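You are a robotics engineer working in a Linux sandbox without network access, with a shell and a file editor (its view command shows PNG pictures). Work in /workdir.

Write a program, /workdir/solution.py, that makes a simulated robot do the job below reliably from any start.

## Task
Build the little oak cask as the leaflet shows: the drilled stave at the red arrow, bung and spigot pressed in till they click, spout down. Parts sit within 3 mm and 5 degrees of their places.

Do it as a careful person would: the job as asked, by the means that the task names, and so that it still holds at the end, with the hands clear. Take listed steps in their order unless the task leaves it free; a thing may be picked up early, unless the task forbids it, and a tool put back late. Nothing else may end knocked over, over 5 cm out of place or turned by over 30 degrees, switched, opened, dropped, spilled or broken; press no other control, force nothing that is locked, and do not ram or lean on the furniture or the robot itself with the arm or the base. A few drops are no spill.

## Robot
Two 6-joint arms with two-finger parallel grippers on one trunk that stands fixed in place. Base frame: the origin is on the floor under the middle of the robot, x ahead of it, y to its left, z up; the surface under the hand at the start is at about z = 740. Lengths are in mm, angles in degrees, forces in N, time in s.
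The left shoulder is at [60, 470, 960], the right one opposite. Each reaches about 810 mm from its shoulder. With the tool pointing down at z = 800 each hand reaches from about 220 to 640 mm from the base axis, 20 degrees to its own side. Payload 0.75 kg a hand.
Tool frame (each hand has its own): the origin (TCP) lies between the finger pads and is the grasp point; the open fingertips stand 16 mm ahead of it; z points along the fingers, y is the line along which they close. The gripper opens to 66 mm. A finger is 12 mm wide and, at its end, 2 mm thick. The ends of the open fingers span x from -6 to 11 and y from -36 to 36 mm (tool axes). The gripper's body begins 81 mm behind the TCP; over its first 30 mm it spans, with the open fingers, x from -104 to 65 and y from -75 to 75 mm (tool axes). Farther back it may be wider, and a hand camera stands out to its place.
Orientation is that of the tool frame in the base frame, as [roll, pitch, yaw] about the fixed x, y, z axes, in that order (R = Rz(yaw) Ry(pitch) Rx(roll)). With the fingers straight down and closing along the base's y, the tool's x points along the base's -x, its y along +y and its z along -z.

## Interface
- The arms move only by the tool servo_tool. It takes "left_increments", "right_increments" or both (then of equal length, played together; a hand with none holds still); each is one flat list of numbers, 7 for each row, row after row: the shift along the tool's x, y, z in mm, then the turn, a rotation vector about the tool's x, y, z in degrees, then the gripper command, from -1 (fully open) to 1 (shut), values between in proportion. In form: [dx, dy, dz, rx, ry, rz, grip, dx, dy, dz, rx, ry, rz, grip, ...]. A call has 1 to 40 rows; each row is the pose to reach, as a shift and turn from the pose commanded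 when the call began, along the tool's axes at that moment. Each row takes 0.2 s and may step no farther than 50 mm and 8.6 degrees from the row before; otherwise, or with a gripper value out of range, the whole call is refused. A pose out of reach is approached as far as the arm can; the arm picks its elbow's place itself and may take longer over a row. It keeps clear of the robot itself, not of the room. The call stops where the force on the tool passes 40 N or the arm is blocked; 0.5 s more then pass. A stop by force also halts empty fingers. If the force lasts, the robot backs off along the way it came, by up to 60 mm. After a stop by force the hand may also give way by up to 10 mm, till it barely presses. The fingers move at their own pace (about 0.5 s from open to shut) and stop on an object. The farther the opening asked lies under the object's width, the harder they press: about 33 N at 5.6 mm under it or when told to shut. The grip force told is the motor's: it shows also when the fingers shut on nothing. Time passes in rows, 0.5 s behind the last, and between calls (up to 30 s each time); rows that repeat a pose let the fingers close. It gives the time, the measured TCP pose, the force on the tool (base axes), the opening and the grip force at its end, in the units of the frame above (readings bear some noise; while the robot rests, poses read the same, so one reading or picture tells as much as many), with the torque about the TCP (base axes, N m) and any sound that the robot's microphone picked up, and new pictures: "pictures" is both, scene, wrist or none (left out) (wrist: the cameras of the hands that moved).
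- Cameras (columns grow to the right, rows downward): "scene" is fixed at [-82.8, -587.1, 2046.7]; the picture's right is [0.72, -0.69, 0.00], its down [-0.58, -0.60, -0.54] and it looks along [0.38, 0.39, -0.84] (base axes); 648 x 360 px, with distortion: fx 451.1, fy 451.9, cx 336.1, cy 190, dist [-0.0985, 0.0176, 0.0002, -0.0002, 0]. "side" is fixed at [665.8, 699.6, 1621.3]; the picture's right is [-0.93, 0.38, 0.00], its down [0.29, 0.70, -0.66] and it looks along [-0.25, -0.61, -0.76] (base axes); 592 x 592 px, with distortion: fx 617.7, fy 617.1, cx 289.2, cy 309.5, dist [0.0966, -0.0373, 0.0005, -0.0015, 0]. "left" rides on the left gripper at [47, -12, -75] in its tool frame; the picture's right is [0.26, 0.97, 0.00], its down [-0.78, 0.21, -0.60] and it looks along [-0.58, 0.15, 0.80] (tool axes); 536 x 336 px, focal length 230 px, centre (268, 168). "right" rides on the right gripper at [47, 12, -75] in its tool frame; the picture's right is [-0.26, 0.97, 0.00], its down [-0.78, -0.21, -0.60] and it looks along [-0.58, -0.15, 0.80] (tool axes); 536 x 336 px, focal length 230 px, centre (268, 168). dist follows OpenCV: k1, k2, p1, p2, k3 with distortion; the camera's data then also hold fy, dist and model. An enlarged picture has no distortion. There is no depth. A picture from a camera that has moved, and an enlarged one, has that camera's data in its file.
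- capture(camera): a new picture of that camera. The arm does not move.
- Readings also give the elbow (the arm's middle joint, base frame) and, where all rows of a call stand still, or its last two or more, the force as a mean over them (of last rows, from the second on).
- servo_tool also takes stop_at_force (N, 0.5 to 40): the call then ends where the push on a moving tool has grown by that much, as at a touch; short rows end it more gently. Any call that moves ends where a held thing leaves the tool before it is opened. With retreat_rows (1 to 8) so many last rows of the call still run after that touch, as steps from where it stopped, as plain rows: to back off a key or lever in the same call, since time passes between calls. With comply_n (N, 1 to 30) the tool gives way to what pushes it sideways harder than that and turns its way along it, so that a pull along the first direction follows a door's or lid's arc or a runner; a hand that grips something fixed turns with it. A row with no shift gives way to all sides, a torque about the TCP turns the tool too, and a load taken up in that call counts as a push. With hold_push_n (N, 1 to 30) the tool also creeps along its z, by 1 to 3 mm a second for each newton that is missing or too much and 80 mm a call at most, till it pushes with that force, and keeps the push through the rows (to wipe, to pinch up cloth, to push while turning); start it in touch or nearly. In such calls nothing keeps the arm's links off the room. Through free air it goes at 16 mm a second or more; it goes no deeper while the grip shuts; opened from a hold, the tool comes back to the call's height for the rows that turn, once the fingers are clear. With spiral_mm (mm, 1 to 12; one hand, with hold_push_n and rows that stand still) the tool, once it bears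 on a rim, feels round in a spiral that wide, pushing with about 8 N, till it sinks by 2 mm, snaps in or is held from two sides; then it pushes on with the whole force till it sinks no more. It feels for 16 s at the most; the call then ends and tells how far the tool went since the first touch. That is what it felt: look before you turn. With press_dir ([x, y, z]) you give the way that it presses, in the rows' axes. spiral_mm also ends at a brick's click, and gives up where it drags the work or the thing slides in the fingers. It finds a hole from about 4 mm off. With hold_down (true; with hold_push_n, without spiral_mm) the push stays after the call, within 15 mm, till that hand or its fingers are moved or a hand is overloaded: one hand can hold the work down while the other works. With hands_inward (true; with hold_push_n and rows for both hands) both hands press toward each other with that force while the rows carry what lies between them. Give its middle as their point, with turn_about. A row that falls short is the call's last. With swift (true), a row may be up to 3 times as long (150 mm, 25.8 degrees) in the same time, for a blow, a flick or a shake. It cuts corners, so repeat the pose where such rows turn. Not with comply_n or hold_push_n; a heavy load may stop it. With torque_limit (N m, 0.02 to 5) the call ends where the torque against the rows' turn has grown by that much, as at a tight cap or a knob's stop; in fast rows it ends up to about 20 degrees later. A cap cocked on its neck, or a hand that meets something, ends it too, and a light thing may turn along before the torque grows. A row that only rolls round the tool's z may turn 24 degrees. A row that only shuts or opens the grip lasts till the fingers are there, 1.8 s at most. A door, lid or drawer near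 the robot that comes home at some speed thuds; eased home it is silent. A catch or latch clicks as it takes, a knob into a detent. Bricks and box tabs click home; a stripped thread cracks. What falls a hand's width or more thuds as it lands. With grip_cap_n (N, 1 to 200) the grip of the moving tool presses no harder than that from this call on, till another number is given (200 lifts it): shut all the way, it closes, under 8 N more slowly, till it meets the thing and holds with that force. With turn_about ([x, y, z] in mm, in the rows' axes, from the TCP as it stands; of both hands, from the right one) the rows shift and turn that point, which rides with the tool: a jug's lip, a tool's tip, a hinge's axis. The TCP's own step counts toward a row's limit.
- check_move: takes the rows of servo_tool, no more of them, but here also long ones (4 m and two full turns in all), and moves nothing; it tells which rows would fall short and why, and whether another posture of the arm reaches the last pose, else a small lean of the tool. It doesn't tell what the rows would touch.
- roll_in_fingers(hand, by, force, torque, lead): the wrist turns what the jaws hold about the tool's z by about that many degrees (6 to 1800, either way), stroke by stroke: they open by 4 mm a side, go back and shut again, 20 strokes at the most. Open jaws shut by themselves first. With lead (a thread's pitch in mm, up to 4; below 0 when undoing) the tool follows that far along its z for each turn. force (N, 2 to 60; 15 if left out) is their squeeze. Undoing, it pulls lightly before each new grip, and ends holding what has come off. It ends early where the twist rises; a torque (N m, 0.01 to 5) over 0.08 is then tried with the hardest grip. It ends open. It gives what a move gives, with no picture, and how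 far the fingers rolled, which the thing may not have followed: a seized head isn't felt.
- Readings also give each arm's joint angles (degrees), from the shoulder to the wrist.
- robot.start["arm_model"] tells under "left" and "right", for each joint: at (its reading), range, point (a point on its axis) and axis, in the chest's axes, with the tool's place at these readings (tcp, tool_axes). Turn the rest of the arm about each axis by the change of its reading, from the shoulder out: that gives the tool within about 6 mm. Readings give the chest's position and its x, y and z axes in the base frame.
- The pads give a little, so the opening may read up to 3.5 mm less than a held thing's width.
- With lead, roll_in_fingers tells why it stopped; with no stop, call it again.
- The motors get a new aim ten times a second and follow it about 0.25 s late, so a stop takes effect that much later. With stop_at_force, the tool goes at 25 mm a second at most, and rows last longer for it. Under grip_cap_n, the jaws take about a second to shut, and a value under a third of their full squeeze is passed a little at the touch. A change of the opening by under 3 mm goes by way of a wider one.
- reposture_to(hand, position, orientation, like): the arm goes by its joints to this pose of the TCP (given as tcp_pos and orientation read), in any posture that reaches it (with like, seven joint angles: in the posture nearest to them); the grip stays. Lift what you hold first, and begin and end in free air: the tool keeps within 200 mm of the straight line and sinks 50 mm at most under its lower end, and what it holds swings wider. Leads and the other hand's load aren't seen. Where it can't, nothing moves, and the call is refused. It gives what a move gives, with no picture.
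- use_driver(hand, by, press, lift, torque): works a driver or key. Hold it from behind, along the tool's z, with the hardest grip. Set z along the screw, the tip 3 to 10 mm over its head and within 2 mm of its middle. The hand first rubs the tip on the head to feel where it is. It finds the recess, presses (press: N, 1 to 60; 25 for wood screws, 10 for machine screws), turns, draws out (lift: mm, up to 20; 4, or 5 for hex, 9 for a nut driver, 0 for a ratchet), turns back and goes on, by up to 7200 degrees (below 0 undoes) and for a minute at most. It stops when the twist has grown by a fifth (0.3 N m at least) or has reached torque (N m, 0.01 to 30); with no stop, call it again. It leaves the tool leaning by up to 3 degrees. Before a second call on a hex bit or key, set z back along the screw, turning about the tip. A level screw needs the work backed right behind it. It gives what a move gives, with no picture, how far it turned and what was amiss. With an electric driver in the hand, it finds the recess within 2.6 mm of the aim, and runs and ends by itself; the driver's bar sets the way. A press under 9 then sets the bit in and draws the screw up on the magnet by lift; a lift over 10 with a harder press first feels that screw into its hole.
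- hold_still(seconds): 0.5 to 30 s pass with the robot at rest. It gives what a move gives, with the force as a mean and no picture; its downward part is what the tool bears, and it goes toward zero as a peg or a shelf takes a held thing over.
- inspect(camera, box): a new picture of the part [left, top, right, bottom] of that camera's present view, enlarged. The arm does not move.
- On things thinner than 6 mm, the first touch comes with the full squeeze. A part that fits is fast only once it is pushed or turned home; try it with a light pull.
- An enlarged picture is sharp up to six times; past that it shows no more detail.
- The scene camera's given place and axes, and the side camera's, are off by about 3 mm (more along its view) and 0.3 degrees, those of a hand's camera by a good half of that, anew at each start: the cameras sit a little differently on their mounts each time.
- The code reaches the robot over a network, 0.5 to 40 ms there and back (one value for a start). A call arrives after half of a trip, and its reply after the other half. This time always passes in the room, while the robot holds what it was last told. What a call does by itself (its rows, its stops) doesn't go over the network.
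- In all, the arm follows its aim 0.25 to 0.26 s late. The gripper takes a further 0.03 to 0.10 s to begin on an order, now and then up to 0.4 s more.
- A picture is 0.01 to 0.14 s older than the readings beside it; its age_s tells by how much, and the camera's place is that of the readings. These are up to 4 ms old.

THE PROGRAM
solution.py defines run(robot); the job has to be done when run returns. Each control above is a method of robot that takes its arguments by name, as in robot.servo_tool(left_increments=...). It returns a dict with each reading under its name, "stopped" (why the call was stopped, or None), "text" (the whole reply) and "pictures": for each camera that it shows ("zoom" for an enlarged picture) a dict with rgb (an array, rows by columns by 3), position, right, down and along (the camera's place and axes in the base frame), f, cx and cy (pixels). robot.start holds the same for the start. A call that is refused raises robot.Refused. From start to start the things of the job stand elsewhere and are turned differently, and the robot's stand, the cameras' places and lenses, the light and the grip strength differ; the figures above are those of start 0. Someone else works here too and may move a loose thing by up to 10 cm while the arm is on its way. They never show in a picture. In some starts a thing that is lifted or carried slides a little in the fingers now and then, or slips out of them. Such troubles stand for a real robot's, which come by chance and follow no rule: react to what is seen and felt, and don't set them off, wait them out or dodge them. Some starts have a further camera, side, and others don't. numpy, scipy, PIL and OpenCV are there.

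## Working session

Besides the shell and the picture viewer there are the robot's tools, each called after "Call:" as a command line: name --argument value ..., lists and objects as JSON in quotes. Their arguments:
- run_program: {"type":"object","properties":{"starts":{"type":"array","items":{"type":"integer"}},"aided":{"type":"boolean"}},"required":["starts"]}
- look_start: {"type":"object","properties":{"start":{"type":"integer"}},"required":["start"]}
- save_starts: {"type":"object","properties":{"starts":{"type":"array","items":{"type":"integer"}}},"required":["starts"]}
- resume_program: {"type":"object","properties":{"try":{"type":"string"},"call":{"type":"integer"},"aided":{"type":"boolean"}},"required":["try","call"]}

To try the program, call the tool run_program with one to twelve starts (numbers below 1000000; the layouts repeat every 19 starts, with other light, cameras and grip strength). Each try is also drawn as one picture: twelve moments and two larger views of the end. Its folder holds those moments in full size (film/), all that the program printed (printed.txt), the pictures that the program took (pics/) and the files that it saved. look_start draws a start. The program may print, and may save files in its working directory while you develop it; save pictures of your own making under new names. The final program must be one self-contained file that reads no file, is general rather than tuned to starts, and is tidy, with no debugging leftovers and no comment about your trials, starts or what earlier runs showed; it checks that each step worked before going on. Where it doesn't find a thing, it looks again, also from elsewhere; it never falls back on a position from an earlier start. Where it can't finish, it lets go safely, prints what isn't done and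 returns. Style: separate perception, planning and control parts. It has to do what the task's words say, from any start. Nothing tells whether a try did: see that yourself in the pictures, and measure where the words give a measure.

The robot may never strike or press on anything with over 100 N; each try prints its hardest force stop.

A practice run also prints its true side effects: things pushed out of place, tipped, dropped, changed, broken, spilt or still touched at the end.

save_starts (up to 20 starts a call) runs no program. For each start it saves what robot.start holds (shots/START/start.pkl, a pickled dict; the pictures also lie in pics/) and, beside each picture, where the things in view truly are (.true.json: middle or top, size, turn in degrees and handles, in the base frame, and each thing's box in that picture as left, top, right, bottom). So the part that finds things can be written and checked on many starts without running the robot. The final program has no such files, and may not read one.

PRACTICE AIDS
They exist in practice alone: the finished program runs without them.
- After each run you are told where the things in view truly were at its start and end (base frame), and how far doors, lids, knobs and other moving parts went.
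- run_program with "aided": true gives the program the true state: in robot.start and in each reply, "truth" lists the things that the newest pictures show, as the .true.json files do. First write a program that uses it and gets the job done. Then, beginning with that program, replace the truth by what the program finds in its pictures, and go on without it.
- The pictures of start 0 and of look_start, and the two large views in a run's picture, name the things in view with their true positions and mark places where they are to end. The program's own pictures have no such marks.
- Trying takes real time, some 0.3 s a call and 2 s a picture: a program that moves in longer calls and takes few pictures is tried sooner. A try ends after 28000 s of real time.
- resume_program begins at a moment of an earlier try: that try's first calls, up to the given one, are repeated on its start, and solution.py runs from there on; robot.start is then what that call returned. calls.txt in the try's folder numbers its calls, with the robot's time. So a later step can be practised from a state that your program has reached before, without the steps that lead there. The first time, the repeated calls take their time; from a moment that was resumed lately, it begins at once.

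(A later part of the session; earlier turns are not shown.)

```bash
cd /workdir && sed -n 1,270p src/g2_grips.py
```

```text
# ======================================================================================
# Planning: how each part can be gripped, and the chain of grips from where it lies to its seat.
# ======================================================================================

TIP = 16.0
STAND_OFF = 60.0
JOINT_MARGIN = 3.0
HAND_OVER_COST = 2.0
HOOP_BITE = 9.5


@dataclass
class Grip:
    """The tool's pose in a part's frame, the width between the pads, and how unwelcome it is."""
    pose: np.ndarray
    width: float
    cost: float = 0.0
    hand: str = None
    family: int = -1
    opening: float = FULL_OPENING
    way_out: np.ndarray = None


def grips_about(contact, closing, width, depths=(10,), cost=0.0):
    """Grips from all sides that close along one line; depth is how far the fingertips pass it."""
    square = frame(contact, Z if abs(closing @ Z) < 0.9 else X, closing)
    return [Grip(square @ turn(side * Y) @ turn(flip * Z) @ pose([-PAD[0], 0, depth - TIP]), width,
                 cost + 0.12 * (max(depths) - depth))
            for side in range(0, 360, 15) for flip in (0, 180) for depth in depths]


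def stave_radius(height):
    radii, _, tops = np.array(STAVE_STEPS).T
    return radii[np.searchsorted(tops, height)]


def stave_grips():
    """Grips across a stave's thickness and across its width."""
    grips = []
    for height in (30, 58, 86, 110, 135, 142):
        radius = stave_radius(height)
        outside, corner = radius - SLOT_RADIUS, radius * heading(17.4) - SLOT_RADIUS * X
        grips += grips_about([(outside + STAVE_INSIDE) / 2, 0, height], X, outside - STAVE_INSIDE,
                             cost=0.3 * (height > 140))
        grips += grips_about([corner[0], 0, height], Y, 2 * corner[1], (7,), 0.2 + 0.4 * (height > 140))
    return grips


def slanted_stave_grips(edgewise, count=50000):
    """The poses, widths, spans and costs of grips that are shallow or askew, across the width or the thickness.

    Across the width, the pads have to reach over the stave's outer corners, or they squeeze it out.
    """
    random = np.random.default_rng(3)
    height, inset, side = random.uniform([4, -1, 0], [146, 1, 360], (count, 3)).T
    limits = np.array([[42], [30], [4]] if edgewise else [[25], [55], [6]])
    skew, roll, aside = limits * random.uniform(-1, 1, (3, count)) * random.random((3, count)) ** 0.7
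    corner, edge = (stave_radius(height)[:, None] * heading(17.4) - SLOT_RADIUS * X).T[:2]
    if edgewise:
        axis, middle, half = 0, np.c_[corner - 2 + 6 * inset, aside], edge
        spans = 2 * half / np.cos(np.radians(skew)) + 0.3 * np.abs(skew)
        costs = (skew / 16) ** 2 + (roll / 20) ** 2
    else:
        half = (corner + 2.5 - STAVE_INSIDE) / 2
        axis, middle = 1, np.c_[STAVE_INSIDE + half + aside, 15 * inset]
        spans = 2 * half + 0.3 * (np.abs(skew) + np.abs(roll))
        costs = (skew / 16) ** 2 + (roll / 28) ** 2
    poses = pose(np.c_[middle, height], spin(2, 90 * axis) @ spin(0, skew) @ spin(2, roll) @ spin(1, side)
                 @ spin(2, 180 * random.integers(2, size=count))) @ pose([-4, 0, 5 - TIP])
    pads = np.array([apply(poses @ pose(np.outer(way * half, Y)), box(-1, 8.8, 0, 0, -5, 15.5))[..., axis]
                     for way in (1, -1)])
    if edgewise:
        lacking = 4 - np.minimum(pads.max(2) - corner, corner - pads.min(2)).min(0)
    else:
        lacking = 8 - (np.minimum(pads.max(2), 14.2) - np.maximum(pads.min(2), -14.2)).min(0) / 2
    costs += (0.4 + 0.3 * np.maximum(lacking, 0) + 0.4 * np.maximum(lacking - 3, 0) + np.abs(aside) / 8
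              + 0.05 * np.maximum(np.abs(height - 75) - 58, 0))
    return [column[lacking < (7 if edgewise else 5)] for column in (poses, 2 * half, spans, costs)]


class Kind:
    """What is common to parts of one sort: their shape, their grips and how they come to rest."""

    def __init__(self, shape, grips, rests=(), spin_step=360):
        self.shape, self._grips = shape, grips
        self.spins = turn(np.outer(np.arange(0, 360, spin_step), Z))
        self.rests = np.array([turn(way * Z) @ turn(rest) for rest in rests
                               for way in range(0, 360, 360 if spin_step < 360 and not np.any(rest % 180) else 20)])

    @cached_property
    def grips(self):
        """Those grips in which only the pads touch the part, numbered by family."""
        tools = np.array([grip.pose for grip in self._grips])
        widths = np.array([grip.width for grip in self._grips])
        part = [Body("", Shape(blocks=[solid.corners for solid in self.shape.solids]), np.eye(4))]
        fits = hand_clearance(tools, widths + 5, part) > 0.5
        return [replace(grip, family=k) for k, grip in enumerate(itertools.compress(self._grips, fits))]

    def all_grips(self):
        return [replace(grip, pose=spin @ grip.pose) for spin in self.spins for grip in self.grips]

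    @cached_property
    def first_grips(self):
        """The poses, widths, spans, costs and families of all grips by which the part may be taken up."""
        table = [np.array(column) for column in zip(*[(grip.pose, grip.width, grip.width, grip.cost, grip.family)
                                                      for grip in self.all_grips()])]
        if self.shape in (STAVE, TAP_STAVE):
            for slanted in map(slanted_stave_grips, (True, False)):
                table = map(np.concatenate, zip(table, (*slanted, np.full(len(slanted[0]), -1))))
        return list(table)


def hoop_kind(shape):
    """A hoop's wall is pinched from above; the fingers may lean along it, and reach a little way under the rim."""
    radius, _, height = shape.corners.max(0)
    grips = [grip for grip in grips_about([radius - 1, 0, height], X, 2.1) if grip.pose[2, 2] < -0.4]
    for grip in grips:
        _, along, up = apply(grip.pose, FINGERS[1].solids[0].skin).T
        along = along[up < up.min() + HOOP_BITE]
        bulge = np.ptp(along) ** 2 / (8 * radius)
        grip.pose = pose([-bulge / 2, -(along.min() + along.max()) / 2, height - HOOP_BITE - up.min()]) @ grip.pose
        grip.width, grip.cost = grip.width + bulge, 0.3 * bulge
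    return Kind(shape, grips, [0 * X], 15)


KINDS = {
    "stick": Kind(STICK, [grip for height in (60, 85, 108) for grip in grips_about(height * Z, Y, 17.2, (7,))
                          if height > 100 or abs(grip.pose[2, 2]) < 0.8], [90 * X], 30),
    "tap stave": Kind(TAP_STAVE, stave_grips()),
    "stave": Kind(STAVE, stave_grips()),
    **{name: hoop_kind(shape) for name, shape in HOOPS.items()},
    "lid": Kind(LID, grips_about(17.5 * Z, Y, 40, (8, 5)), [0 * X, 180 * X], 30),
    "bung": Kind(BUNG, grips_about(8 * Z, Y, 27.8, (8, 5)), [0 * X, 68 * X, 180 * X], 30),
    "spigot": Kind(SPIGOT, grips_about([-21, 0, 1], Y, 15, (7, 4)) + grips_about([-15, 0, 7.1], Z, 29.1, (5, 2), 1),
                   [90 * X, -90 * X]),
}


@dataclass(eq=False)
class Seat:
    """Where a part belongs: its pose on the kit, or on the part of another seat, and how it gets there.

    It enters along way, with tip first, for a length of engage; before that it comes from aside.
    It may be let go short of the seat by any of shorts, and may get caught at any of perches.
    A part with play has to be centred by sight. thing is the part that has been let go here.
    """
    name: str
    kit: Thing
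    goal: np.ndarray
    way: np.ndarray
    tip: np.ndarray
    engage: float
    shorts: tuple = (0,)
    perches: tuple = (0, 5)
    aside: np.ndarray = field(default_factory=lambda: 0 * X)
    on: "Seat" = None
    has_play: bool = False
    needs_click: bool = False
    has_clicked: bool = False
    thing: Thing = None

    @property
    def host(self):
        return self.on.thing if self.on else self.kit

    @property
    def is_filled(self):
        return self.thing is not None and self.thing.seated

    @property
    def inward(self):
        """The way in, in the base frame."""
        return self.at(0)[:3, :3] @ self.way

    def at(self, height, aside=0.0):
        return self.host.pose @ self.goal @ pose(aside * self.aside - height * self.way)

    def miss(self, at):
        """How far the tip of a part at this pose is from its place: short of it, and off its line; and its slant."""
        relative = inv(self.at(0)) @ at
        offset = apply(relative, self.tip) - self.tip
        is_round = len(KINDS[self.name].spins) > 1
        return (-offset @ self.way, norm(np.cross(offset, self.way)),
                angle(relative[:3, 2], Z) if is_round else norm(rotvec(relative)))

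    def is_home(self, at, leeway=0.0):
        limits = (2.2 + leeway, 4, 2.4 + leeway) if self.name in HOOPS else (1.6 + leeway, 2.8, 3.5)
        return np.all(np.array(self.miss(at)) < limits)


@dataclass
class Placing:
    """A way to seat a held part: how it is spun, where it is let go and how the hand leaves."""
    cost: float
    spin: np.ndarray
    short: float
    opening: float
    way_out: np.ndarray


def strain(joints, slack=0.0):
    """A cost for postures near the joints' ends; infinite for those that can't be."""
    room = room_to_move(joints)
    costs = 0.06 * np.maximum(14 - room, 0) + 0.25 * np.maximum(7 - room, 0)
    return np.where(room > JOINT_MARGIN - 1.5 * slack, costs, np.inf)


def cheapest_first(costs, size, most):
    """The indices of the finite costs, in batches."""
    order = np.argsort(costs)[:min(np.isfinite(costs).sum(), most)]
    return [order[k:k + size] for k in range(0, len(order), size)]


class GripPlanner:
    def __init__(self, planner):
        self.planner, self.world = planner, planner.world
        random = np.random.default_rng(2)
        self.meetings = pose(random.uniform([310, -170, 880], [520, 170, 1080], (2000, 3)),
                             Rotation.random(2000, random).as_matrix())

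    def strain_at(self, hand, *tool_poses, slack=0.0):
        """The worst strain over several stacks of tool poses; later stacks are tried where needed."""
        worst = np.where(room_to_move(backward(hand, tool_poses[0])) > -6 - slack, 0, np.inf)
        for tools in tool_poses:
            live = np.flatnonzero(np.isfinite(worst))
            if len(live):
                worst[live] = np.maximum(worst[live], strain(self.world.posture(hand, tools[live]), slack))
        return worst

    def _open_hand(self, hand, tools, widths, thing, obstacles, margins, slack=0.0):
        """For a hand that comes to or leaves these poses: the cost, its opening and its way out."""
        best = np.full(len(tools), np.inf), np.zeros(len(tools)), np.zeros((len(tools), 3))
        floor, firm = obstacles[:1], obstacles[1:]
        back = -tools[:, :3, 2]
        for margin in margins:
            openings = np.minimum(widths + margin, FULL_OPENING)
            inside = hand_clearance(tools, openings, floor) + 3
            inside[inside < 2] = 0
            for bodies, leeway in ((firm, 0), ([thing], 2)):
                live = np.flatnonzero(inside > 0.8)
                inside[live] = np.minimum(inside[live], hand_clearance(tools[live], openings[live], bodies) + leeway)
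            for ways in (back, unit(back + 2 * Z)):
                cost, room = np.full(len(tools), 0.08 * (margins[0] - margin) + 0.1 * (ways is not back)), inside.copy()
                for distance in (8, 20, 38, STAND_OFF):
                    live = np.flatnonzero((room > 0.8) & (cost + 0.3 * np.maximum(4 - room, 0) < best[0]))
                    moved = pose(distance * ways[live]) @ tools[live]
                    room[live] = np.min([room[live], hand_clearance(moved, openings[live], firm) - distance / 20,
                                         hand_clearance(moved, openings[live], [thing]) + 2], 0)
                cost[live] += self.strain_at(hand, moved, slack=slack)
                cost += np.where(room > 0.8, 0.3 * np.maximum(4 - room, 0), np.inf)
                better = cost < best[0]
                for kept, new in zip(best, (cost, openings, ways)):
                    kept[better] = new[better]
        live = np.flatnonzero(np.isfinite(best[0]))
        if len(live):
            forearms = self.planner.forearms(hand, self.world.posture(hand, tools[live]))
            best[0][live[clearance(LIMB, forearms, obstacles) < 12]] = np.inf
        return best

    def is_pinned(self, thing):
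        """Whether another part lies on this one."""
        others = [other for other in self.world.things if other.name in KINDS and other is not thing]
        room = clearance(thing.shape, pose(np.outer([0, 8, 16, 28, 45], Z)) @ thing.pose, others)
        return room[1:].min() < min(room[0], 0) - 2.5

    def stands_in_a_hole(self, thing):
        return clearance(thing.shape, thing.pose[None], self.planner.room()[1:2])[0] < -4 and thing.pose[2, 2] > 0.98
```

```bash
cd /workdir && sed -n 271,530p src/g2_grips.py
```

```text
    def ways_to_take(self, thing, lasts, shunned=(), most=2400):
        """Grips for a part where it lies, above all those that are among the lasts as well."""
        poses, widths, spans, costs, families = KINDS[thing.name].first_grips
        tools, ways = thing.pose @ poses, []
        obstacles = self.planner.room([thing]) + [STAND]
        if self.stands_in_a_hole(thing):
            costs = np.where(families < 0, np.inf, costs)
        for place in shunned:
            costs = costs + 1.5 * (norm(apply(tools, -30 * Z) - apply(place, -30 * Z)) < 20)
        for hand in HANDS:
            own, live = np.full(len(tools), np.inf), np.flatnonzero(tools[:, 2, 2] < 0.3)
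            own[live] = costs[live] + self.strain_at(hand, tools[live], pose(30 * Z) @ tools[live])
            onward = np.where(np.isin(families, [grip.family for grip in lasts if grip.hand == hand]), 0, HAND_OVER_COST)
            found = []
            for batch in cheapest_first(own + onward, 150, most):
                found += [Grip(poses[k], widths[k], own[k] + cost, hand, families[k], opening, way_out)
                          for k, cost, opening, way_out in zip(batch, *self._open_hand(
                              hand, tools[batch], spans[batch], thing, obstacles, (18, 12, 7))) if np.isfinite(cost)]
                if len(found) > 30:
                    break
            ways += found
        return ways

    def placings(self, hand, thing, grips, seat, slack=0.0, most=120):
        """For each grip, the best way in which this hand can seat the part with it, or None.

        slack is how much of the usual margins may be given up.
        """
        spins = KINDS[thing.name].spins
        held = (spins[:, None] @ np.array([grip.pose for grip in grips])).reshape(-1, 4, 4)
        widths, costs = np.tile([(grip.width, grip.cost) for grip in grips], (len(spins), 1)).T
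        obstacles = [body.grown(-slack) for body in self.planner.room([thing])] + [STAND]
        coming = [seat.at(seat.engage + 3) @ held, seat.at(seat.engage + 3, 1) @ held,
                  seat.at(seat.engage + 20, 1) @ held]
        costs = (costs + norm(held[:, :3, 3] - seat.tip) / 250
                 + self.strain_at(hand, *coming, seat.at(seat.shorts[-1]) @ held, slack=slack))
        by_grip = costs.reshape(len(spins), -1)
        by_grip[by_grip > np.sort(by_grip, 0)[:5][-1]] = np.inf
        for tools in coming:
            live = np.flatnonzero(np.isfinite(costs))
            room = hand_clearance(tools[live], widths[live], obstacles)
            costs[live] += np.where(room < 3, np.inf, 0.08 * np.maximum(6 - room, 0))
        best = [None] * len(grips)
        for rank, short in enumerate(seat.shorts):
            live = [k for k in np.argsort(costs) if np.isfinite(costs[k]) and not best[k % len(grips)]][:most]
            found = self._open_hand(hand, seat.at(short) @ held[live], widths[live],
                                    Body("", thing.shape, seat.at(short)), obstacles, (12, 7), slack) if live else ()
            for k, cost, opening, way_out in zip(live, *found):
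                cost, j = cost + costs[k] + 0.5 * rank, k % len(grips)
                if cost < (best[j].cost if best[j] else np.inf):
                    best[j] = Placing(cost, spins[k // len(grips)], short, opening, way_out)
        return best

    def ways_to_seat(self, thing, seat):
        """The grips, one of each family, from which a hand can seat the part."""
        grips = KINDS[thing.name].grips
        return [replace(grip, hand=hand, cost=placing.cost) for hand in HANDS
                for grip, placing in zip(grips, self.placings(hand, thing, grips, seat)) if placing]

    def _meeting_strain(self, shape, grip):
        tools = self.meetings @ pose(-shape.centre) @ grip.pose
        joints = backward(grip.hand, tools) - self.world.state[self.world.arm_slots[grip.hand]][OFFSET]
        return strain(joints) + np.where(room_to_move(joints) > 8, 0, np.inf)

    @staticmethod
    def _room_between(giver, takers):
        """How far each taker's hand stays from the giver's, as the one comes and the other leaves."""
        tools, openings = np.array([grip.pose for grip in takers]), np.array([grip.width + 16 for grip in takers])
        return np.min([hand_clearance(tools @ pose(-b * Z), openings,
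                                      hand_bodies("", giver.pose @ pose(-a * Z), giver.width + 14))
                       for a, b in ((0, 0), (0, 30), (30, 0))], 0)

    def meeting(self, thing, giver, taker, strains):
        """The pose at which the part can pass from one grip to the other, or None."""
        planner, world = self.planner, self.world
        x, y, z = world.on_kit(self.meetings)[:, :3, 3].T
        costs = strains + z / 140 + np.maximum(TABLE_EDGE + 120 - x, 0) / 50 + np.maximum(120 - np.hypot(x, y), 0) / 80
        parts = self.meetings[[k for k in np.argsort(costs)[:30] if np.isfinite(costs[k])]] @ pose(-thing.shape.centre)
        obstacles = planner.room([thing])
        for grip, back in itertools.product((giver, taker), (0, STAND_OFF)):
            if len(parts):
                joints = world.posture(grip.hand, parts @ grip.pose @ pose(-back * Z))
                parts = parts[(room_to_move(joints) > JOINT_MARGIN) & (clearance(thing.shape, parts, obstacles) > 24)
                              & (planner.arm_clearance(grip.hand, joints, obstacles, FULL_OPENING, False) > 20)]
        for part in parts:
            giving = arm_bodies(giver.hand, *world.reach(giver.hand, world.posture(giver.hand, part @ giver.pose)), 40)
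            taking = world.posture(taker.hand, part @ taker.pose @ pose(np.outer([0, -STAND_OFF], Z)))
            if (planner.arm_clearance(taker.hand, taking, giving[3:], FULL_OPENING, False).min() > 20
                    and clearance(LIMB, planner.forearms(taker.hand, taking), giving).min() > 24):
                return part
        return None

    def _passes(self, thing, givers, takers):
        """Yield (cost, giver, taker, strains) for the pairs of grips that may meet."""
        reach = {}

        def strains_of(grip):
            if id(grip) not in reach:
                reach[id(grip)] = self._meeting_strain(thing.shape, grip)
            return reach[id(grip)]

        for giver in givers:
            others = [taker for taker in takers if taker.hand != giver.hand]
            for taker, room in zip(others, self._room_between(giver, others) if others else ()):
                if room > 12:
                    strains = strains_of(giver) + strains_of(taker)
                    count = np.isfinite(strains).sum()
                    if count:
                        yield HAND_OVER_COST + 0.08 * (FAR - room) + 1 / count + strains.min(), giver, taker, strains

    def chain(self, thing, firsts, lasts):
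        """The cheapest row of grips from one of the firsts to a family of the lasts.

        Returns (cost, first grip, the grip that takes over from it or None, where they meet) or None.
        """
        kind, last_cost = KINDS[thing.name], {(grip.hand, grip.family): grip.cost for grip in lasts}
        direct = [(grip.cost + last_cost[grip.hand, grip.family], grip, None, None)
                  for grip in firsts if (grip.hand, grip.family) in last_cost]
        best = min(direct, key=lambda plan: plan[0], default=None)
        if not firsts or not lasts or (best and best[0] < 2.5 + min(g.cost for g in firsts) + min(last_cost.values())):
            return best
        firsts, lasts = varied(firsts, 10), varied(lasts, 10)
        lasts = [replace(grip, pose=spin @ grip.pose) for grip in lasts for spin in kind.spins[::3]]
        plans = [(giver.cost + cost + taker.cost, giver, taker, strains)
                 for cost, giver, taker, strains in self._passes(thing, firsts, lasts)]
        found = self._first_workable(thing, plans)
        if not found and not best:
            middles = [replace(grip, hand=hand) for hand in HANDS for grip in kind.all_grips() if grip.cost < 0.25]
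            middles = [middles[k] for k in self.planner.random.permutation(len(middles))[:140]]
            onward = {}
            for cost, last, middle, strains in self._passes(thing, lasts, middles):
                if np.isfinite(strains).sum() > 3:
                    onward[id(middle)] = min(onward.get(id(middle), np.inf), cost + last.cost)
            plans = [(giver.cost + cost + taker.cost + onward[id(taker)], giver, taker, strains)
                     for cost, giver, taker, strains in self._passes(thing, firsts, [g for g in middles if id(g) in onward])]
            found = self._first_workable(thing, plans)
        return min(filter(None, (best, found)), key=lambda plan: plan[0], default=None)

    def _first_workable(self, thing, plans):
        for cost, giver, taker, strains in sorted(plans, key=lambda plan: plan[0])[:25]:
            part = self.meeting(thing, giver, taker, strains)
            if part is not None:
                return cost, giver, taker, part
        return None


def varied(grips, most):
    """The cheapest grips of each hand, leaving out those much like a cheaper one."""
    chosen = []
    for hand in HANDS:
        own = [grip for grip in grips if grip.hand == hand]
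        if own:
            places = apply(np.array([grip.pose for grip in own]), np.array([0 * X, -50 * Z, 30 * X])).reshape(-1, 9)
            chosen += [own[k] for k in distinct(places, -np.array([grip.cost for grip in own]), 24, most)]
    return chosen


# ======================================================================================
# Planning: pressing on a part, dragging it, and laying it down.
# ======================================================================================

@dataclass
class Touch:
    """Shut fingertips that meet a point of a part and then go on by a shift, all in the part's frame."""
    cost: float
    hand: str
    pose: np.ndarray
    point: np.ndarray
    shift: np.ndarray


def pressing_points(thing, seat):
    """Where a part that hangs short of its seat is pressed."""
    if thing.name in HOOPS or thing.name == "lid":
        radius, height = (thing.shape.corners[:, 0].max() - 0.5, thing.shape.corners[:, 2].max())
        rim = circle(44, 7.3, 36) if thing.name == "lid" else circle(radius, height, 36)
        return apply(thing.pose, rim[np.argsort(-apply(thing.pose, rim)[:, 2])[:7]])
    ends = {"stick": 120 * Z, "bung": 14.1 * Z, "spigot": -39.1 * X}
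    return apply(thing.pose, np.array([ends.get(seat.name, [-2.5, 0, STAVE_HEIGHT])]))


class TouchPlanner:
    def __init__(self, grips):
        self.grips, self.planner, self.world, self.random = grips, grips.planner, grips.world, grips.planner.random

    def touch(self, thing, points, way, shifts=None, worth=0.0, count=4000):
        """The best way to press along way on one of these points, each with its shift and its worth; or None."""
        shifts = np.zeros_like(points) if shifts is None else shifts
        which = self.random.integers(len(points), size=count)
        tools = frame(0 * Z, way + 0.75 * self.random.normal(size=(count, 3)), self.random.normal(size=(count, 3)))
        corners = apply(tools, FINGERTIPS)
        foremost = np.exp(corners @ way - (corners @ way).max(1, keepdims=True))
        tools = pose(points[which] - (corners * foremost[..., None]).sum(1) / foremost.sum(1, keepdims=True)) @ tools
        slant = angle(tools[:, :3, 2], way)
        costs = np.where(slant < 62, slant / 40, np.inf) - np.broadcast_to(worth, len(points))[which]
        stages = [pose(-4 * way) @ tools, pose(shifts[which]) @ tools, pose(-14 * way) @ tools,
                  pose(-14 * way) @ tools @ pose(-STAND_OFF * Z)]
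        obstacles, found = self.planner.room([thing]) + [STAND], []
        for hand in HANDS:
            own = costs + self.grips.strain_at(hand, *stages)
            for batch in cheapest_first(own, 100, 800):
                room = np.min([hand_clearance(stage[batch], 0, obstacles) + 1.5 for stage in stages]
                              + [hand_clearance(stage[batch], 0, [thing]) + 2 for stage in stages[::2]], 0)
                room[clearance(LIMB, self.planner.forearms(hand, self.world.posture(hand, tools[batch])), obstacles) < 12] = 0
                found += [(own[k] + 0.3 * max(4 - free, 0), hand, k) for k, free in zip(batch, room) if free > 1]
                if sum(other == hand for _, other, _ in found) > 10:
                    break
        if not found:
            return None
        cost, hand, k = min(found)
        back = inv(thing.pose)
        return Touch(cost, hand, back @ tools[k], apply(back, points[which[k]]), back[:3, :3] @ shifts[which[k]])

    def drag(self, thing, count=400):
        """A touch that draws a part out of a tight spot or nearer to an arm; or None."""
        shape, obstacles = thing.shape, self.planner.room([thing])[1:]
        skin = apply(thing.pose, np.vstack([solid.skin for solid in shape.bulk[:1]]))
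        axis = thing.pose[:3, 2]
        along = (skin - thing.centre) @ axis
        stations = self.random.uniform(-0.8, 0.8, count) * along.max()
        heights = np.exp((skin[:, 2] - skin[:, 2].max()) / 3) * (np.abs(along - stations[:, None]) < 12) + 1e-30
        points = heights @ skin / heights.sum(1, keepdims=True)
        shifts = heading(self.random.uniform(0, 360, count)) * self.random.uniform(12, 50, (count, 1))
        ends = pose(shifts + 4 * Z) @ thing.pose
        start = clearance(shape, pose(4 * Z) @ thing.pose[None], obstacles)[0]
        halfway, room = (clearance(shape, poses, obstacles) for poses in (pose(4 * Z + shifts / 2) @ thing.pose, ends))
        reach = np.min([norm((apply(ends, shape.centre) - shoulder)[:, :2]) for shoulder in SHOULDER.values()], 0)
        worth = np.minimum(room, 14) / 6 - np.maximum(reach - 560, 0) / 25 - np.abs(stations) / 70
        on_table = apply(self.world.on_kit(ends), shape.centre)[:, 0] > TABLE_EDGE + 40
        usable = on_table & (np.minimum(halfway, room) > min(start, 0) - 3)
        if not usable.any() or abs(axis[2]) > 0.9 and shape in (STAVE, TAP_STAVE, STICK):
            return None
        worth = worth + 0.3 * self.random.normal(size=count)
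        return self.touch(thing, points[usable], -Z, shifts[usable], worth[usable], 12000)

    def resting_place(self, thing, count=20000):
        """A tool pose at which the held part hangs low over a free spot of the mat or the table; or None."""
        hand, world = thing.holder, self.world
        side = 1 if hand == "left" else -1
        spots = self.random.uniform([-150, 130], [40, 500], (count, 2)) * [1, side]
        in_hand = inv(world.tool(hand)) @ thing.pose
        parts = pose(np.c_[spots, floor_heights(spots)], Rotation.random(count, self.random).as_matrix())
        parts = world.kit.pose @ parts @ pose(-thing.shape.centre)
        bodies = [Body("", thing.shape, in_hand), *hand_bodies(hand, np.eye(4), world.opening[hand] + 12)]
        corners = np.vstack([apply(body.pose, body.shape.corners[::len(body.shape.corners) // 48 + 1]) for body in bodies])
        floors = apply(parts, thing.shape.centre)[:, 2]
        lifts = floors - apply(parts @ inv(in_hand), corners)[..., 2].min(1) + 5
        tools = pose(np.outer(lifts, Z)) @ parts @ inv(in_hand)
        costs = lifts / 8 + 10 * (parts[:, 2, 2] < 0) * (thing.name == "lid") + self.grips.strain_at(hand, tools, pose(50 * Z) @ tools)
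        obstacles = self.planner.room()
        for batch in cheapest_first(costs, 100, 1500):
            joints = world.posture(hand, tools[batch])
            free = ((self.planner.arm_clearance(hand, joints, obstacles[1:], FULL_OPENING) > 12)
                    & (self.planner.arm_clearance(hand, joints, obstacles[:1]) > -3))
            if free.any():
                return tools[batch[free][0]]
        return None
```

```bash
cd /workdir && cat src/h_control.py
```

```text
# ======================================================================================
# Control: moving the soft arms, working the grippers and taking pictures.
# ======================================================================================

FRICTION_LAG = np.array([0.26, 0.75, 0.42, 0.2, 0.17, 0.27])
JOINT_STIFFNESS = np.array([0.85, 2.6, 2.2, 1.1, 0.64, 0.15])  # N m per degree
LEAST_STEP = np.array([0.5, 0.7, 0.7, 0.55, 0.55, 0.6])
SHUT = 0.0


class Lag:
    """A Kalman filter, for each joint, of how far its aim has to lead it: for its load and for its friction."""

    def __init__(self):
        self.state = np.c_[np.zeros(6), FRICTION_LAG]
        self.spread = np.array([np.diag([0.3, 0.25 * size]) ** 2 for size in FRICTION_LAG])

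    def lead(self, ways):
        return self.state[:, 0] + ways * self.state[:, 1]

    def learn(self, lead, steps):
        """Take in the lead that is left after these steps; only joints that ran at the end tell anything."""
        travel = min(np.abs(steps.sum(0)[:5]).max(), 40)
        self.spread[:, 0, 0] += 0.05 ** 2 + (travel * np.array([0.001, 0.012, 0.008, 0.012, 0.008, 0.003])) ** 2
        slopes = np.c_[np.ones(6), np.sign(steps[-1])]
        along = (self.spread @ slopes[..., None])[..., 0]
        gain = along / (dot(slopes, along) + 0.17 ** 2)[:, None] * (np.abs(steps[-1]) > 0.4)[:, None]
        self.state += gain * np.clip(lead - dot(slopes, self.state), -1, 1)[:, None]
        self.spread -= gain[:, :, None] * along[:, None, :]


class Setback(Exception):
    """A step didn't work; the work can go on from a new look at things."""


class Lost(Setback):
    def __init__(self, thing, what="isn't where it was"):
        super().__init__(f"the {thing.name} {what}")
        self.thing = thing


class Driver:
    """Plays joint paths as servo rows, leading each joint by the lag that friction gives it."""

    def __init__(self, robot, world):
        self.robot, self.world, self.reply = robot, world, robot.start
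        self.aim = dict(world.joints)
        self.lag = {hand: Lag() for hand in HANDS}
        self.opening = {hand: FULL_OPENING for hand in HANDS}
        self.aim_is_known = {hand: False for hand in HANDS}
        self.clicks = 0

    def _take(self, reply):
        self.reply = reply
        self.world.read(reply)
        self.clicks += "click" in reply["text"]

    def _lose_aim(self, hand):
        self.aim[hand], self.aim_is_known[hand] = self.world.joints[hand], False

    def _check_hold(self):
        for thing in self.world.things:
            if thing.holder and self.opening[thing.holder] == SHUT and (
                    f"({thing.holder} hand): the held thing left" in (self.reply["stopped"] or "")
                    or (self.world.opening[thing.holder] < 3 and thing.name not in HOOPS)):
                self.world.put(thing, thing.pose, doubt(5, 5))
                raise Lost(thing, "has slipped out")

    def regain_aim(self, hand):
        """In free air, set the commanded pose to the present one, so that it is known again."""
        if not self.aim_is_known[hand]:
            joints = self.world.joints[hand]
            try:
                self._take(self.robot.reposture_to(hand=hand, position=list(self.reply[hand + "_tcp_pos"]),
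                                                   orientation=list(self.reply[hand + "_orientation"])))
                self.aim[hand], self.aim_is_known[hand] = joints, True
            except self.robot.Refused:
                pass

    def _play(self, hand, aims, most_lag=np.inf):
        """Send commanded postures as rows. Returns whether all of them ran, with no joint left far behind."""
        for part in np.array_split(aims, (len(aims) + 39) // 40):
            rows = inv(forward(hand, self.aim[hand])[0]) @ forward(hand, part)[0]
            grip = np.full(len(rows), 1 - 2 * self.opening[hand] / FULL_OPENING)
            increments = np.c_[rows[:, :3, 3], rotvec(rows), grip].ravel().tolist()
            self._take(self.robot.servo_tool(**{hand + "_increments": increments}))
            self.aim[hand] = part[-1]
            stopped = (self.reply["stopped"] or "commanded pose is now" in self.reply["text"]
                       or np.abs(part[-1] - self.world.joints[hand]).max() > most_lag)
            if stopped:
                self._lose_aim(hand)
            self._check_hold()
            if stopped:
                return False
        return True

    def _in_rows(self, hand, path, leads, pace):
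        """The aims, row by row, for a path: before each leg the aim takes its lead, then it goes pace mm a row."""
        joints = self.world.joints[hand]
        stops = np.c_[np.repeat([joints, *path], 2, 0)[:-1], np.repeat([self.aim[hand] - joints, *leads], 2, 0)[1:]]
        fine = np.vstack([stops[:1], *[np.linspace(a, b, 30)[1:] for a, b in zip(stops, stops[1:])]])
        tools = forward(hand, fine[:, :6])[0]
        mm, degrees = gap(tools[:-1], tools[1:])
        effort = np.max([mm / pace, degrees / min(7.2, pace / 3),
                         (np.abs(np.diff(fine, axis=0)) / np.repeat([11, 0.9], 6)).max(1)], 0)
        done = np.r_[0, np.cumsum(effort + 1e-9)]
        marks = np.linspace(0, done[-1], int(done[-1]) + 2)[1:]
        if pace > 6:
            marks = np.r_[marks[:-1], done[-1] - marks[0] * np.array([0.45, 0.15, 0])]
        rows = np.column_stack([np.interp(marks, done, column) for column in fine.T])
        return rows[:, :6] + rows[:, 6:]

    def follow(self, hand, path, pace=38.0, opening=None, in_touch=False):
        """Lead the readings through these postures. Returns whether the move ran to its end."""
        if opening is not None:
            self.opening[hand] = opening
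        path, lag = np.atleast_2d(path), self.lag[hand]
        steps = np.diff(np.vstack([self.world.joints[hand], path]), axis=0)
        ways = np.clip(steps / np.minimum(0.15, 0.1 * np.abs(steps).max(1, keepdims=True) + 1e-6), -1, 1)
        finished = self._play(hand, self._in_rows(hand, path, lag.lead(ways), pace), np.inf if in_touch else 6)
        if finished and not in_touch:
            lag.learn(self.aim[hand] - self.world.joints[hand], steps)
        return finished

    def grip(self, hand, opening):
        self.opening[hand] = min(opening, FULL_OPENING)
        self._play(hand, np.array([self.aim[hand]] * 3))
        return self.world.opening[hand]

    def force(self, hand):
        return norm(np.array(self.reply[hand + "_force"]))

    def _shift_aim(self, hand, aim, step):
        return self._play(hand, np.linspace(self.aim[hand], aim, int(np.abs(aim - self.aim[hand]).max() / step) + 3)[1:])

    def ease(self, hand):
        """Take the strain off an arm that has pressed on something."""
        self._shift_aim(hand, self.world.joints[hand] + self.lag[hand].lead(0), 1.2)

    def slopes(self, hand, point):
        """How a point that rides with the tool moves with each joint, in m per radian."""
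        tools = self.world.reach(hand, self.world.joints[hand] + 0.01 * np.eye(6))[0]
        return np.degrees(apply(tools @ inv(self.world.tool(hand)), point) - point) / 10

    def give(self, hand, point, force):
        """How many degrees each joint gives under a force at a point that rides with the tool."""
        return self.slopes(hand, point) @ force / JOINT_STIFFNESS

    def lean(self, hand, tool, point, force):
        """Aim beyond a pose by just as much as makes a point of the hand push with this force when it is there."""
        aim = self.world.posture(hand, tool) + self.give(hand, point, force)
        ways = np.clip((aim - self.world.joints[hand]) / 0.15, -1, 1)
        return self._shift_aim(hand, aim + self.lag[hand].lead(ways), 0.55)

    def outlook(self, camera):
        """A stand-in view that tells where things would appear in the camera's picture."""
        return self.world.view(camera, self.robot.start["pictures"][camera])

    def picture(self, camera, around=None):
        """A new view; with points to look around, an enlarged one of their surroundings."""
        if around is None:
            return self.world.view(camera, self.robot.capture(camera=camera)["pictures"][camera])
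        whole = self.outlook(camera)
        pixels = whole.project(around)
        low, high = pixels.min(0), pixels.max(0)
        half = whole.size / 2 * np.clip(((high - low + 8) / whole.size).max(), 1 / 6, 1)
        middle = np.clip((low + high) / 2, half, whole.size - half)
        frame_box = np.r_[middle - half, middle + half].astype(int).tolist()
        return self.world.view(camera, self.robot.inspect(camera=camera, box=frame_box)["pictures"]["zoom"])


class Mover(Driver):
    """Moves that keep clear of what the world knows."""

    def __init__(self, robot, planner):
        super().__init__(robot, planner.world)
        self.planner = planner

    def go(self, hand, joints, opening=None):
        """Travel to a posture; the other arm makes way if it has to and is free."""
        widest = None if opening is None else max(opening, self.world.opening[hand])
        route = self.planner.route(hand, joints, widest)
        if route is None and joints is not REST[hand] and not self.world.held_by(OTHER[hand]):
            self.park(OTHER[hand])
            route = self.planner.route(hand, joints, widest)
        if route is None:
            raise Setback(f"no way for the {hand} arm")
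        self.travel(hand, route, opening)

    def travel(self, hand, route, opening=None):
        if not self.follow(hand, route, opening=opening):
            raise Setback(f"the {hand} arm was stopped on its way")
        if not self.aim_is_known[hand]:
            self.regain_aim(hand)
            self.follow(hand, route[-1])

    def go_to(self, hand, tool, opening=None):
        joints = self.world.posture(hand, tool)
        if room_to_move(joints) < -3:
            raise Setback(f"a pose is out of the {hand} arm's reach")
        self.go(hand, joints, opening)

    def park(self, hand):
        if np.abs(self.world.joints[hand] - REST[hand]).max() > 2:
            self.go(hand, REST[hand])

    def make_room(self, hand, *tools):
        """Park the other arm if it would be near this one at any of these poses."""
        joints = self.world.posture(hand, np.array(tools))
        if self.planner.arm_clearance(hand, joints, self.planner.other_arm(hand), FULL_OPENING).min() < FAR:
            self.park(OTHER[hand])

    def slide(self, hand, *tools, pace=12.0, **options):
        """Lead the tool straight through these poses."""
        path = self.planner.line(hand, tools)
        if path is None:
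            raise Setback(f"the {hand} arm can't follow a line")
        if not self.follow(hand, path, pace, **options):
            raise Setback(f"the {hand} hand was stopped")

    def back_off(self, hand, way):
        """Draw the hand away along a vector, as far as the arm can follow it."""
        for share in (1, 0.6, 0.3):
            path = self.planner.line(hand, [pose(share * way) @ self.world.tool(hand)])
            if path is not None:
                return self.follow(hand, path, 10, in_touch=True)
        return False

    def land(self, hand, start, tool):
        """Come to a pose from about a start, with every joint running: one that is to move just a little sticks."""
        world = self.world
        first, goal = world.posture(hand, np.array([start, tool]))
        ways = np.where(np.abs(goal - first) > 0.15, np.sign(goal - first), list(itertools.product((1, -1), repeat=6)))
        firsts = goal - ways * np.maximum(np.abs(goal - first), LEAST_STEP)
        points = np.vstack([FINGERTIPS, *[apply(inv(world.tool(hand)) @ thing.pose, thing.shape.corners)
                                          for thing in world.held_by(hand)]])
        stray = norm(apply(world.reach(hand, firsts)[0], points) - apply(start, points)).max(1)
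        if not self.follow(hand, [firsts[stray.argmin()], goal], 4.5):
            raise Setback(f"the {hand} hand was stopped")
```

```bash
cd /workdir && cat src/i_eyes.py
```

```text
# ======================================================================================
# Looking: choosing pictures, and keeping the world up to date with them.
# ======================================================================================

# Zones of the table, as their corners in the kit's frame.
LEFT_ZONE, RIGHT_ZONE = np.array([[-235, 70], [235, 530]]), np.array([[-215, -440], [150, -80]])
HOLDER_ZONE, MIDDLE_ZONE = np.array([[-240, 110], [-100, 250]]), np.array([[-240, -140], [190, 140]])
WIDE_ZONES = (MIDDLE_ZONE, np.array([[-240, 0], [280, 600]]), np.array([[-240, -560], [280, 0]]))
USUAL_ZONES = {"stave": LEFT_ZONE, "tap stave": LEFT_ZONE, "stick": HOLDER_ZONE, "bung": HOLDER_ZONE,
               "spigot": MIDDLE_ZONE, "lid": RIGHT_ZONE, **dict.fromkeys(HOOPS, RIGHT_ZONE)}
HOMES = {"stick": pose(STICK_HOLDER), "bung": pose([-160, 187.1, -17.8]), "spigot": pose(SPIGOT_REST)}
LEAST_SCORES = {"stick": 20, "bung": 12, "spigot": 15, "lid": 40, **dict.fromkeys(HOOPS, 40)}
# The least score, share and lead of a fit that is believed.
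AS_EXPECTED, CLEARLY, BEYOND_DOUBT = (2.0, 0.45, 0.0), (8.0, 0.45, 1.5), (12.0, 0.5, 2.0)
# How far from a part, and how steeply from above, a hand's camera looks at it.
CLOSE_UP = (170, 280), (10, 85)


def within(zone, point):
    return ((point[:2] > zone[0]) & (point[:2] < zone[1])).all()


def spots_on(thing, centre=None, reach=60, most=24):
    """Some edge points of a thing: all over it, or near a point."""
    points = apply(thing.pose, thing.shape.points)
    if centre is not None:
        away = norm(points - centre)
        points = points[away < max(reach, away.min() + 15)]
    return points[::len(points) // most + 1]


def hand_near(point):
    return "left" if point[1] > 0 else "right"


def first_finds(studies, count):
    """The first so many views that showed a thing, allowing for two that didn't."""
    return list(itertools.islice(filter(None, itertools.islice(studies, count + 2)), count))


class Eyes:
    def __init__(self, mover):
        self.mover, self.planner, self.world = mover, mover.planner, mover.world
        self.fixed = [name for name in FIXED_CAMERAS if name in self.world.mounts]

    def look(self, camera, things=(), around=None, **search):
        """Take a picture and measure the kit and these things. Returns the view and all that was found."""
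        view = self.mover.picture(camera, around)
        found = [self.world.kit] if self.world.measure(camera, view, self.world.kit, enough=(30, 0.52)) else []
        return view, found + [thing for thing in things if self.world.measure(camera, view, thing, **search)]

    def look_closely(self, camera, things, spots, **search):
        """The same with an enlarged picture of the spots; no picture is taken if the camera can't show them."""
        outlook = self.mover.outlook(camera)
        shown = spots[outlook.shows(spots, self.world.things)]
        if len(shown) < 3 or (camera in HANDS and norm(shown - outlook.eye).min() > 400):
            return None, []
        return self.look(camera, things, np.vstack([shown, ball(shown.mean(0), 55)]), **search)

    def find_near(self, camera, view, thing, leeway):
        """Seek a thing in a view, farther from its supposed place than its doubt allows."""
        self.world.loosen(thing, leeway)
        fit = self.world.measure(camera, view, thing, BEYOND_DOUBT, samples=5000)
        if not fit:
            self.world.loosen(thing, -leeway)
        return fit

    def _move_to_see(self, hand, spots, known, distances, elevations, avoid):
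        world, planner = self.world, self.planner
        opening = world.opening[hand] if world.held_by(hand) else FULL_OPENING
        scenery = [thing for thing in world.things if thing.holder != hand] + world.arm(OTHER[hand])
        for _ in range(4):
            found = planner.viewpoint(hand, spots, known, scenery, planner.surroundings(hand) + list(avoid),
                                      distances, elevations, opening)
            route = planner.route(hand, found[0], opening) if found and found[1] > 0 else None
            if route is not None:
                self.mover.travel(hand, route, None if world.held_by(hand) else opening)
                return True
        return False

    def tour(self, hand, spots, distances, elevations, avoid=()):
        """Bring a hand's camera to one viewpoint after another, each adding most to what is known of the spots."""
        known = np.tile(0.1 * np.eye(3), (len(spots), 1, 1))
        while self._move_to_see(hand, spots, known, distances, elevations, avoid):
            outlook = self.mover.outlook(hand)
            known += bearing_information(outlook.eye, spots) * outlook.shows(spots, self.world.things)[:, None, None]
            yield

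    def studies(self, thing, hand, spots, hosts=(), avoid=()):
        """Measure a thing from ever new viewpoints; yields each view in the kit's frame, or None if it isn't found."""
        leeway = doubt(4, 5)
        for _ in self.tour(hand, spots, *CLOSE_UP, avoid):
            whole, found = self.look(hand, [thing], sure=CLEARLY)
            if thing not in found and self.find_near(hand, whole, thing, leeway):
                found.append(thing)
            close, also = self.look_closely(hand, [*hosts, thing], spots, sure=AS_EXPECTED if thing in found else CLEARLY)
            if thing in found + also:
                yield (close or whole).seen_from(self.world.kit.pose)
            else:
                leeway = doubt(8, 12)
                yield None

    def watch(self, thing, seat, spots, hosts=()):
        """Measure a held part in one camera after another, till its tip's place is well known.

        Returns whether any camera found it.
        """
        seen = False
        for camera in (OTHER[thing.holder], *reversed(self.fixed), thing.holder):
            seen |= thing in self.look_closely(camera, [*hosts, thing], spots)[1]
            if seen and self.world.doubt_between(thing, seat.tip, seat.host) < 0.4:
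                break
        return seen

    def find_in_hand(self, thing):
        """Measure how a part sits in the hand; if need be, hold it up in the middle. Returns whether it was found."""
        hand = thing.holder

        def is_found():
            return (thing in self.look(hand, [thing], sure=CLEARLY, samples=5000)[1]
                    or bool(first_finds(self.studies(thing, OTHER[hand], spots_on(thing)), 1)))

        if is_found():
            return True
        self.mover.park(OTHER[hand])
        self.mover.go(hand, SHOWING[hand])
        return is_found()

    def others_on_kit(self, thing):
        back = inv(self.world.kit.pose)
        return [other.moved(back) for other in self.world.things if other is not thing]

    def check_ends(self, thing, views):
        """Turn a stave over or end for end if the views, in the kit's frame, show it so. Returns whether they do."""
        world, others, fits = self.world, self.others_on_kit(thing), []
        for at in world.on_kit(thing.pose) @ STAVE_FLIPS:
            fit = locate(views, Body("", STAVE, at), doubt(3, 3), others, 2, 400)
            fits.append(replace(fit, score=fit.score + shade_score(views, Body("", STAVE, fit.pose), others)))
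        best = max(fits, key=lambda fit: fit.score)
        if best.score < 1.05 * fits[0].score + 4:
            return False
        world.put(thing, world.kit.pose @ best.pose, doubt(2, 2), thing.holder)
        return True

    def _views_at_hand(self, spots, cameras):
        looks = [self.look_closely(camera, (), spots) for camera in cameras]
        return [view.seen_from(self.world.kit.pose) for view, found in looks if found]

    def _views_around(self, spots, count):
        return [view for hand in HANDS for _ in itertools.islice(self.tour(hand, spots, (200, 300), (10, 70)), count)
                for view in self._views_at_hand(spots, [hand])]

    def _fit_in_seat(self, seat, views):
        """The best pose, in the kit's frame, for a part that is in its seat or caught on its way there."""
        others, shape = self.others_on_kit(seat.thing), seat.thing.shape
        lever = self.world.on_kit(seat.at(0))[:3, :3] @ (shape.centre - seat.tip)
        spread = doubt([1.5, 1.5, 3], [3, 3, 1]) if seat.has_play else hinged(doubt(1.8, 3), lever)
        fits = []
        for height in seat.perches:
            fits.append(locate(views, Body("", shape, self.world.on_kit(seat.at(height))), spread, others, 2, 600))
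            if fits[0].share > 0.6 and fits[0].score > 45:
                break
        return max(fits, key=lambda fit: fit.score)

    def examine(self, seat):
        """Measure the part that has been let go at a seat; with more views unless it is plainly home."""
        thing, world = seat.thing, self.world
        spots = np.vstack([spots_on(Body("", thing.shape, seat.at(height))) for height in (0, seat.perches[-1])])
        views = self._views_at_hand(spots, (*HANDS, *self.fixed))
        fit = self._fit_in_seat(seat, views)
        if len(views) < 2 or fit.share < 0.5 or not seat.is_home(world.kit.pose @ fit.pose):
            fit = self._fit_in_seat(seat, views + self._views_around(spots, 1))
        if fit.share < 0.35:
            raise Lost(thing)
        world.put(thing, world.kit.pose @ fit.pose, fit.spread + doubt(0.3, 0.3))

    def review(self, seats):
        """Those of the filled seats whose parts now seem to be out of place."""
        spots = np.vstack([spots_on(seat.thing, most=8) for seat in seats])
        views = self._views_around(spots, 2) + self._views_at_hand(spots, self.fixed)
        fits = [self._fit_in_seat(seat, views) for seat in seats]
        return [seat for seat, fit in zip(seats, fits)
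                if fit.in_sight > 40 and (fit.share < 0.35 or not seat.is_home(self.world.kit.pose @ fit.pose, 0.8))]


class Scout:
    """Finds the kit and the parts whose places aren't known."""

    def __init__(self, eyes):
        self.eyes, self.mover, self.planner, self.world = eyes, eyes.mover, eyes.planner, eyes.world
        self.searches = Counter()

    def get_bearings(self):
        """Find the kit and the leaflet, and learn how each arm differs from its readings."""
        world, mover = self.world, self.mover
        for hand in HANDS:
            world.measure_fingers(hand, mover.picture(hand))
            mover.regain_aim(hand)
            mover.follow(hand, REST[hand])
        table = apply(IN_FRONT, box(-240, 330, -450, 450, TABLE_LEVEL, 10))
        views = [(camera, mover.picture(camera, table)) for camera in self.eyes.fixed]
        if not [1 for camera, view in views if world.measure(camera, view, world.kit, samples=8000)]:
            raise Setback("the kit isn't to be seen")
        if not world.named("leaflet"):
            leaflet = world.add("leaflet", LEAFLET, world.kit.pose @ pose([190, 0, TABLE_LEVEL]),
                                doubt([20, 35, 2], [0.3, 1.5, 9]))
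            world.measure(*views[0], leaflet)
        base = spots_on(world.kit, world.kit.pose[:3, 3], 120)
        for hand in HANDS:
            found = 0
            for _ in itertools.islice(self.eyes.tour(hand, base, (270, 360), (45, 85)), 5):
                view = mover.picture(hand)
                world.measure_fingers(hand, view)
                found += bool(world.measure(hand, view, world.kit, (30, 0.4, 5), samples=5000))
                if found == 2:
                    break
            mover.park(hand)
        return True

    def _gather_views(self, zone, count):
        """Views of a zone from several sides, in the kit's frame."""
        world, eyes = self.world, self.eyes
        hand = hand_near(apply(world.kit.pose, np.r_[zone.mean(0), 0]))
        self.mover.park(OTHER[hand])
        spots = np.stack(np.meshgrid(*np.linspace(*zone, 9).T), -1).reshape(-1, 2)
        spots = apply(world.kit.pose, np.c_[spots, floor_heights(spots) + 30])
        around, views = spots if np.ptp(zone, axis=0).max() < 200 else None, []
        for _ in itertools.islice(eyes.tour(hand, spots, (240, 380), (50, 88)), count + 2):
            view, found = eyes.look(hand, around=around)
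            views += [view.seen_from(world.kit.pose)] if found else []
            if len(views) == count:
                break
        self.mover.park(hand)
        return views + [eyes.look(camera, around=spots)[0].seen_from(world.kit.pose) for camera in eyes.fixed]

    def lacking(self, name):
        """How many parts of this name are nowhere in the world; the tap stave counts as a stave."""
        if "stave" in name:
            return 10 - len(self.world.named("stave") + self.world.named("tap stave"))
        return 1 - len(self.world.named(name))

    def _check_known(self, zone, views):
        """Correct or forget the loose parts in a zone. Returns all that is known, in the kit's frame."""
        world = self.world
        bodies = {thing: thing.moved(inv(world.kit.pose)) for thing in world.things}
        for thing, body in list(bodies.items()):
            if thing.name in KINDS and not thing.seated and within(zone, body.centre):
                fit = refine(views, body, doubt(2, 2), [other for other in bodies.values() if other is not body])
                if fit.share >= 0.42:
                    body.pose = fit.pose
                    world.put(thing, world.kit.pose @ fit.pose, fit.spread + doubt(1, 1))
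                elif fit.in_sight > 20:
                    world.forget(thing)
                    del bodies[thing]
        return bodies.values()

    def take_stock(self, zone, names, count, last_places=()):
        """Look over a zone: check the loose parts known there, and seek the lacking ones of these names."""
        world, views = self.world, self._gather_views(zone, count)
        search = Search(views, self._check_known(zone, views))

        def add(name, fit):
            thing = world.add(name, KINDS[name].shape, world.kit.pose @ fit.pose, fit.spread + doubt(1, 1))
            if name == "stave":
                thing.drilled = drilled_score(views, fit.pose, search.known)
            else:
                search.explain(Body(name, thing.shape, fit.pose))

        for name in [name for name in HOMES if name in names and self.lacking(name)]:
            fit = search.fit(KINDS[name].shape, HOMES[name])
            if fit.score > LEAST_SCORES[name] and fit.share > 0.5:
                add(name, fit)
        if any("stave" in name for name in names) and self.lacking("stave"):
            for fit in search.staves(self.lacking("stave")):
                add("stave", fit)
        for name in [name for name in names if name in LEAST_SCORES and self.lacking(name)]:
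            shape = KINDS[name].shape
            nearby = [locate(views, Body(name, shape, at), doubt(10, 10), search.known, samples=6000).pose
                      for at in last_places]
            fits = [search.fit(shape, at) for at in (*nearby, *search.resting(shape, KINDS[name].rests, zone))]
            if name in HOOPS:
                fits = [fit for fit in fits if hoop_metal(views, Body(name, shape, fit.pose), search.known) == name]
            best = max(fits, key=lambda fit: fit.score, default=None)
            if best and best.score > LEAST_SCORES[name]:
                add(name, best)

    def survey(self):
        """The first look over the whole table."""
        self.take_stock(RIGHT_ZONE, ["lid", *HOOPS, "spigot"], 4)
        self.take_stock(LEFT_ZONE, ["stick", "stave"], 8)
        self.planner.unseen_height = 12
        self.take_stock(HOLDER_ZONE, ["stick", "bung"], 3)
        return True

    def seek(self, name):
        """Look for a part where it usually is; when asked again, in one wider zone after another."""
        zones = (USUAL_ZONES[name], *WIDE_ZONES)
        self.searches[name] += 1
        self.take_stock(zones[(self.searches[name] - 1) % len(zones)], [name], 6)

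    def seek_around(self, thing):
        """Give up what was known of a part, and look for it around its last place."""
        at = self.world.on_kit(thing.pose)
        self.world.forget(thing)
        zone = np.clip(apply(at, thing.shape.centre)[:2] + [[-150], [150]], *WORK_SPACE[:, :2])
        self.take_stock(zone, [thing.name], 5, [at])

    def find_tap_stave(self):
        """Look closely at the staves, the likeliest first, till one shows the tap hole."""
        eyes = self.eyes
        for thing in sorted(self.world.named("stave"), key=lambda thing: -thing.drilled):
            views = first_finds(eyes.studies(thing, hand_near(thing.centre), spots_on(thing, apply(thing.pose, TAP_HOLE))), 2)
            eyes.check_ends(thing, views)
            thing.drilled = drilled_score(views, self.world.on_kit(thing.pose), [thing.moved(inv(self.world.kit.pose)),
                                                                                 *eyes.others_on_kit(thing)])
            if thing.drilled > 5:
                thing.name, thing.shape = "tap stave", TAP_STAVE
                return
```

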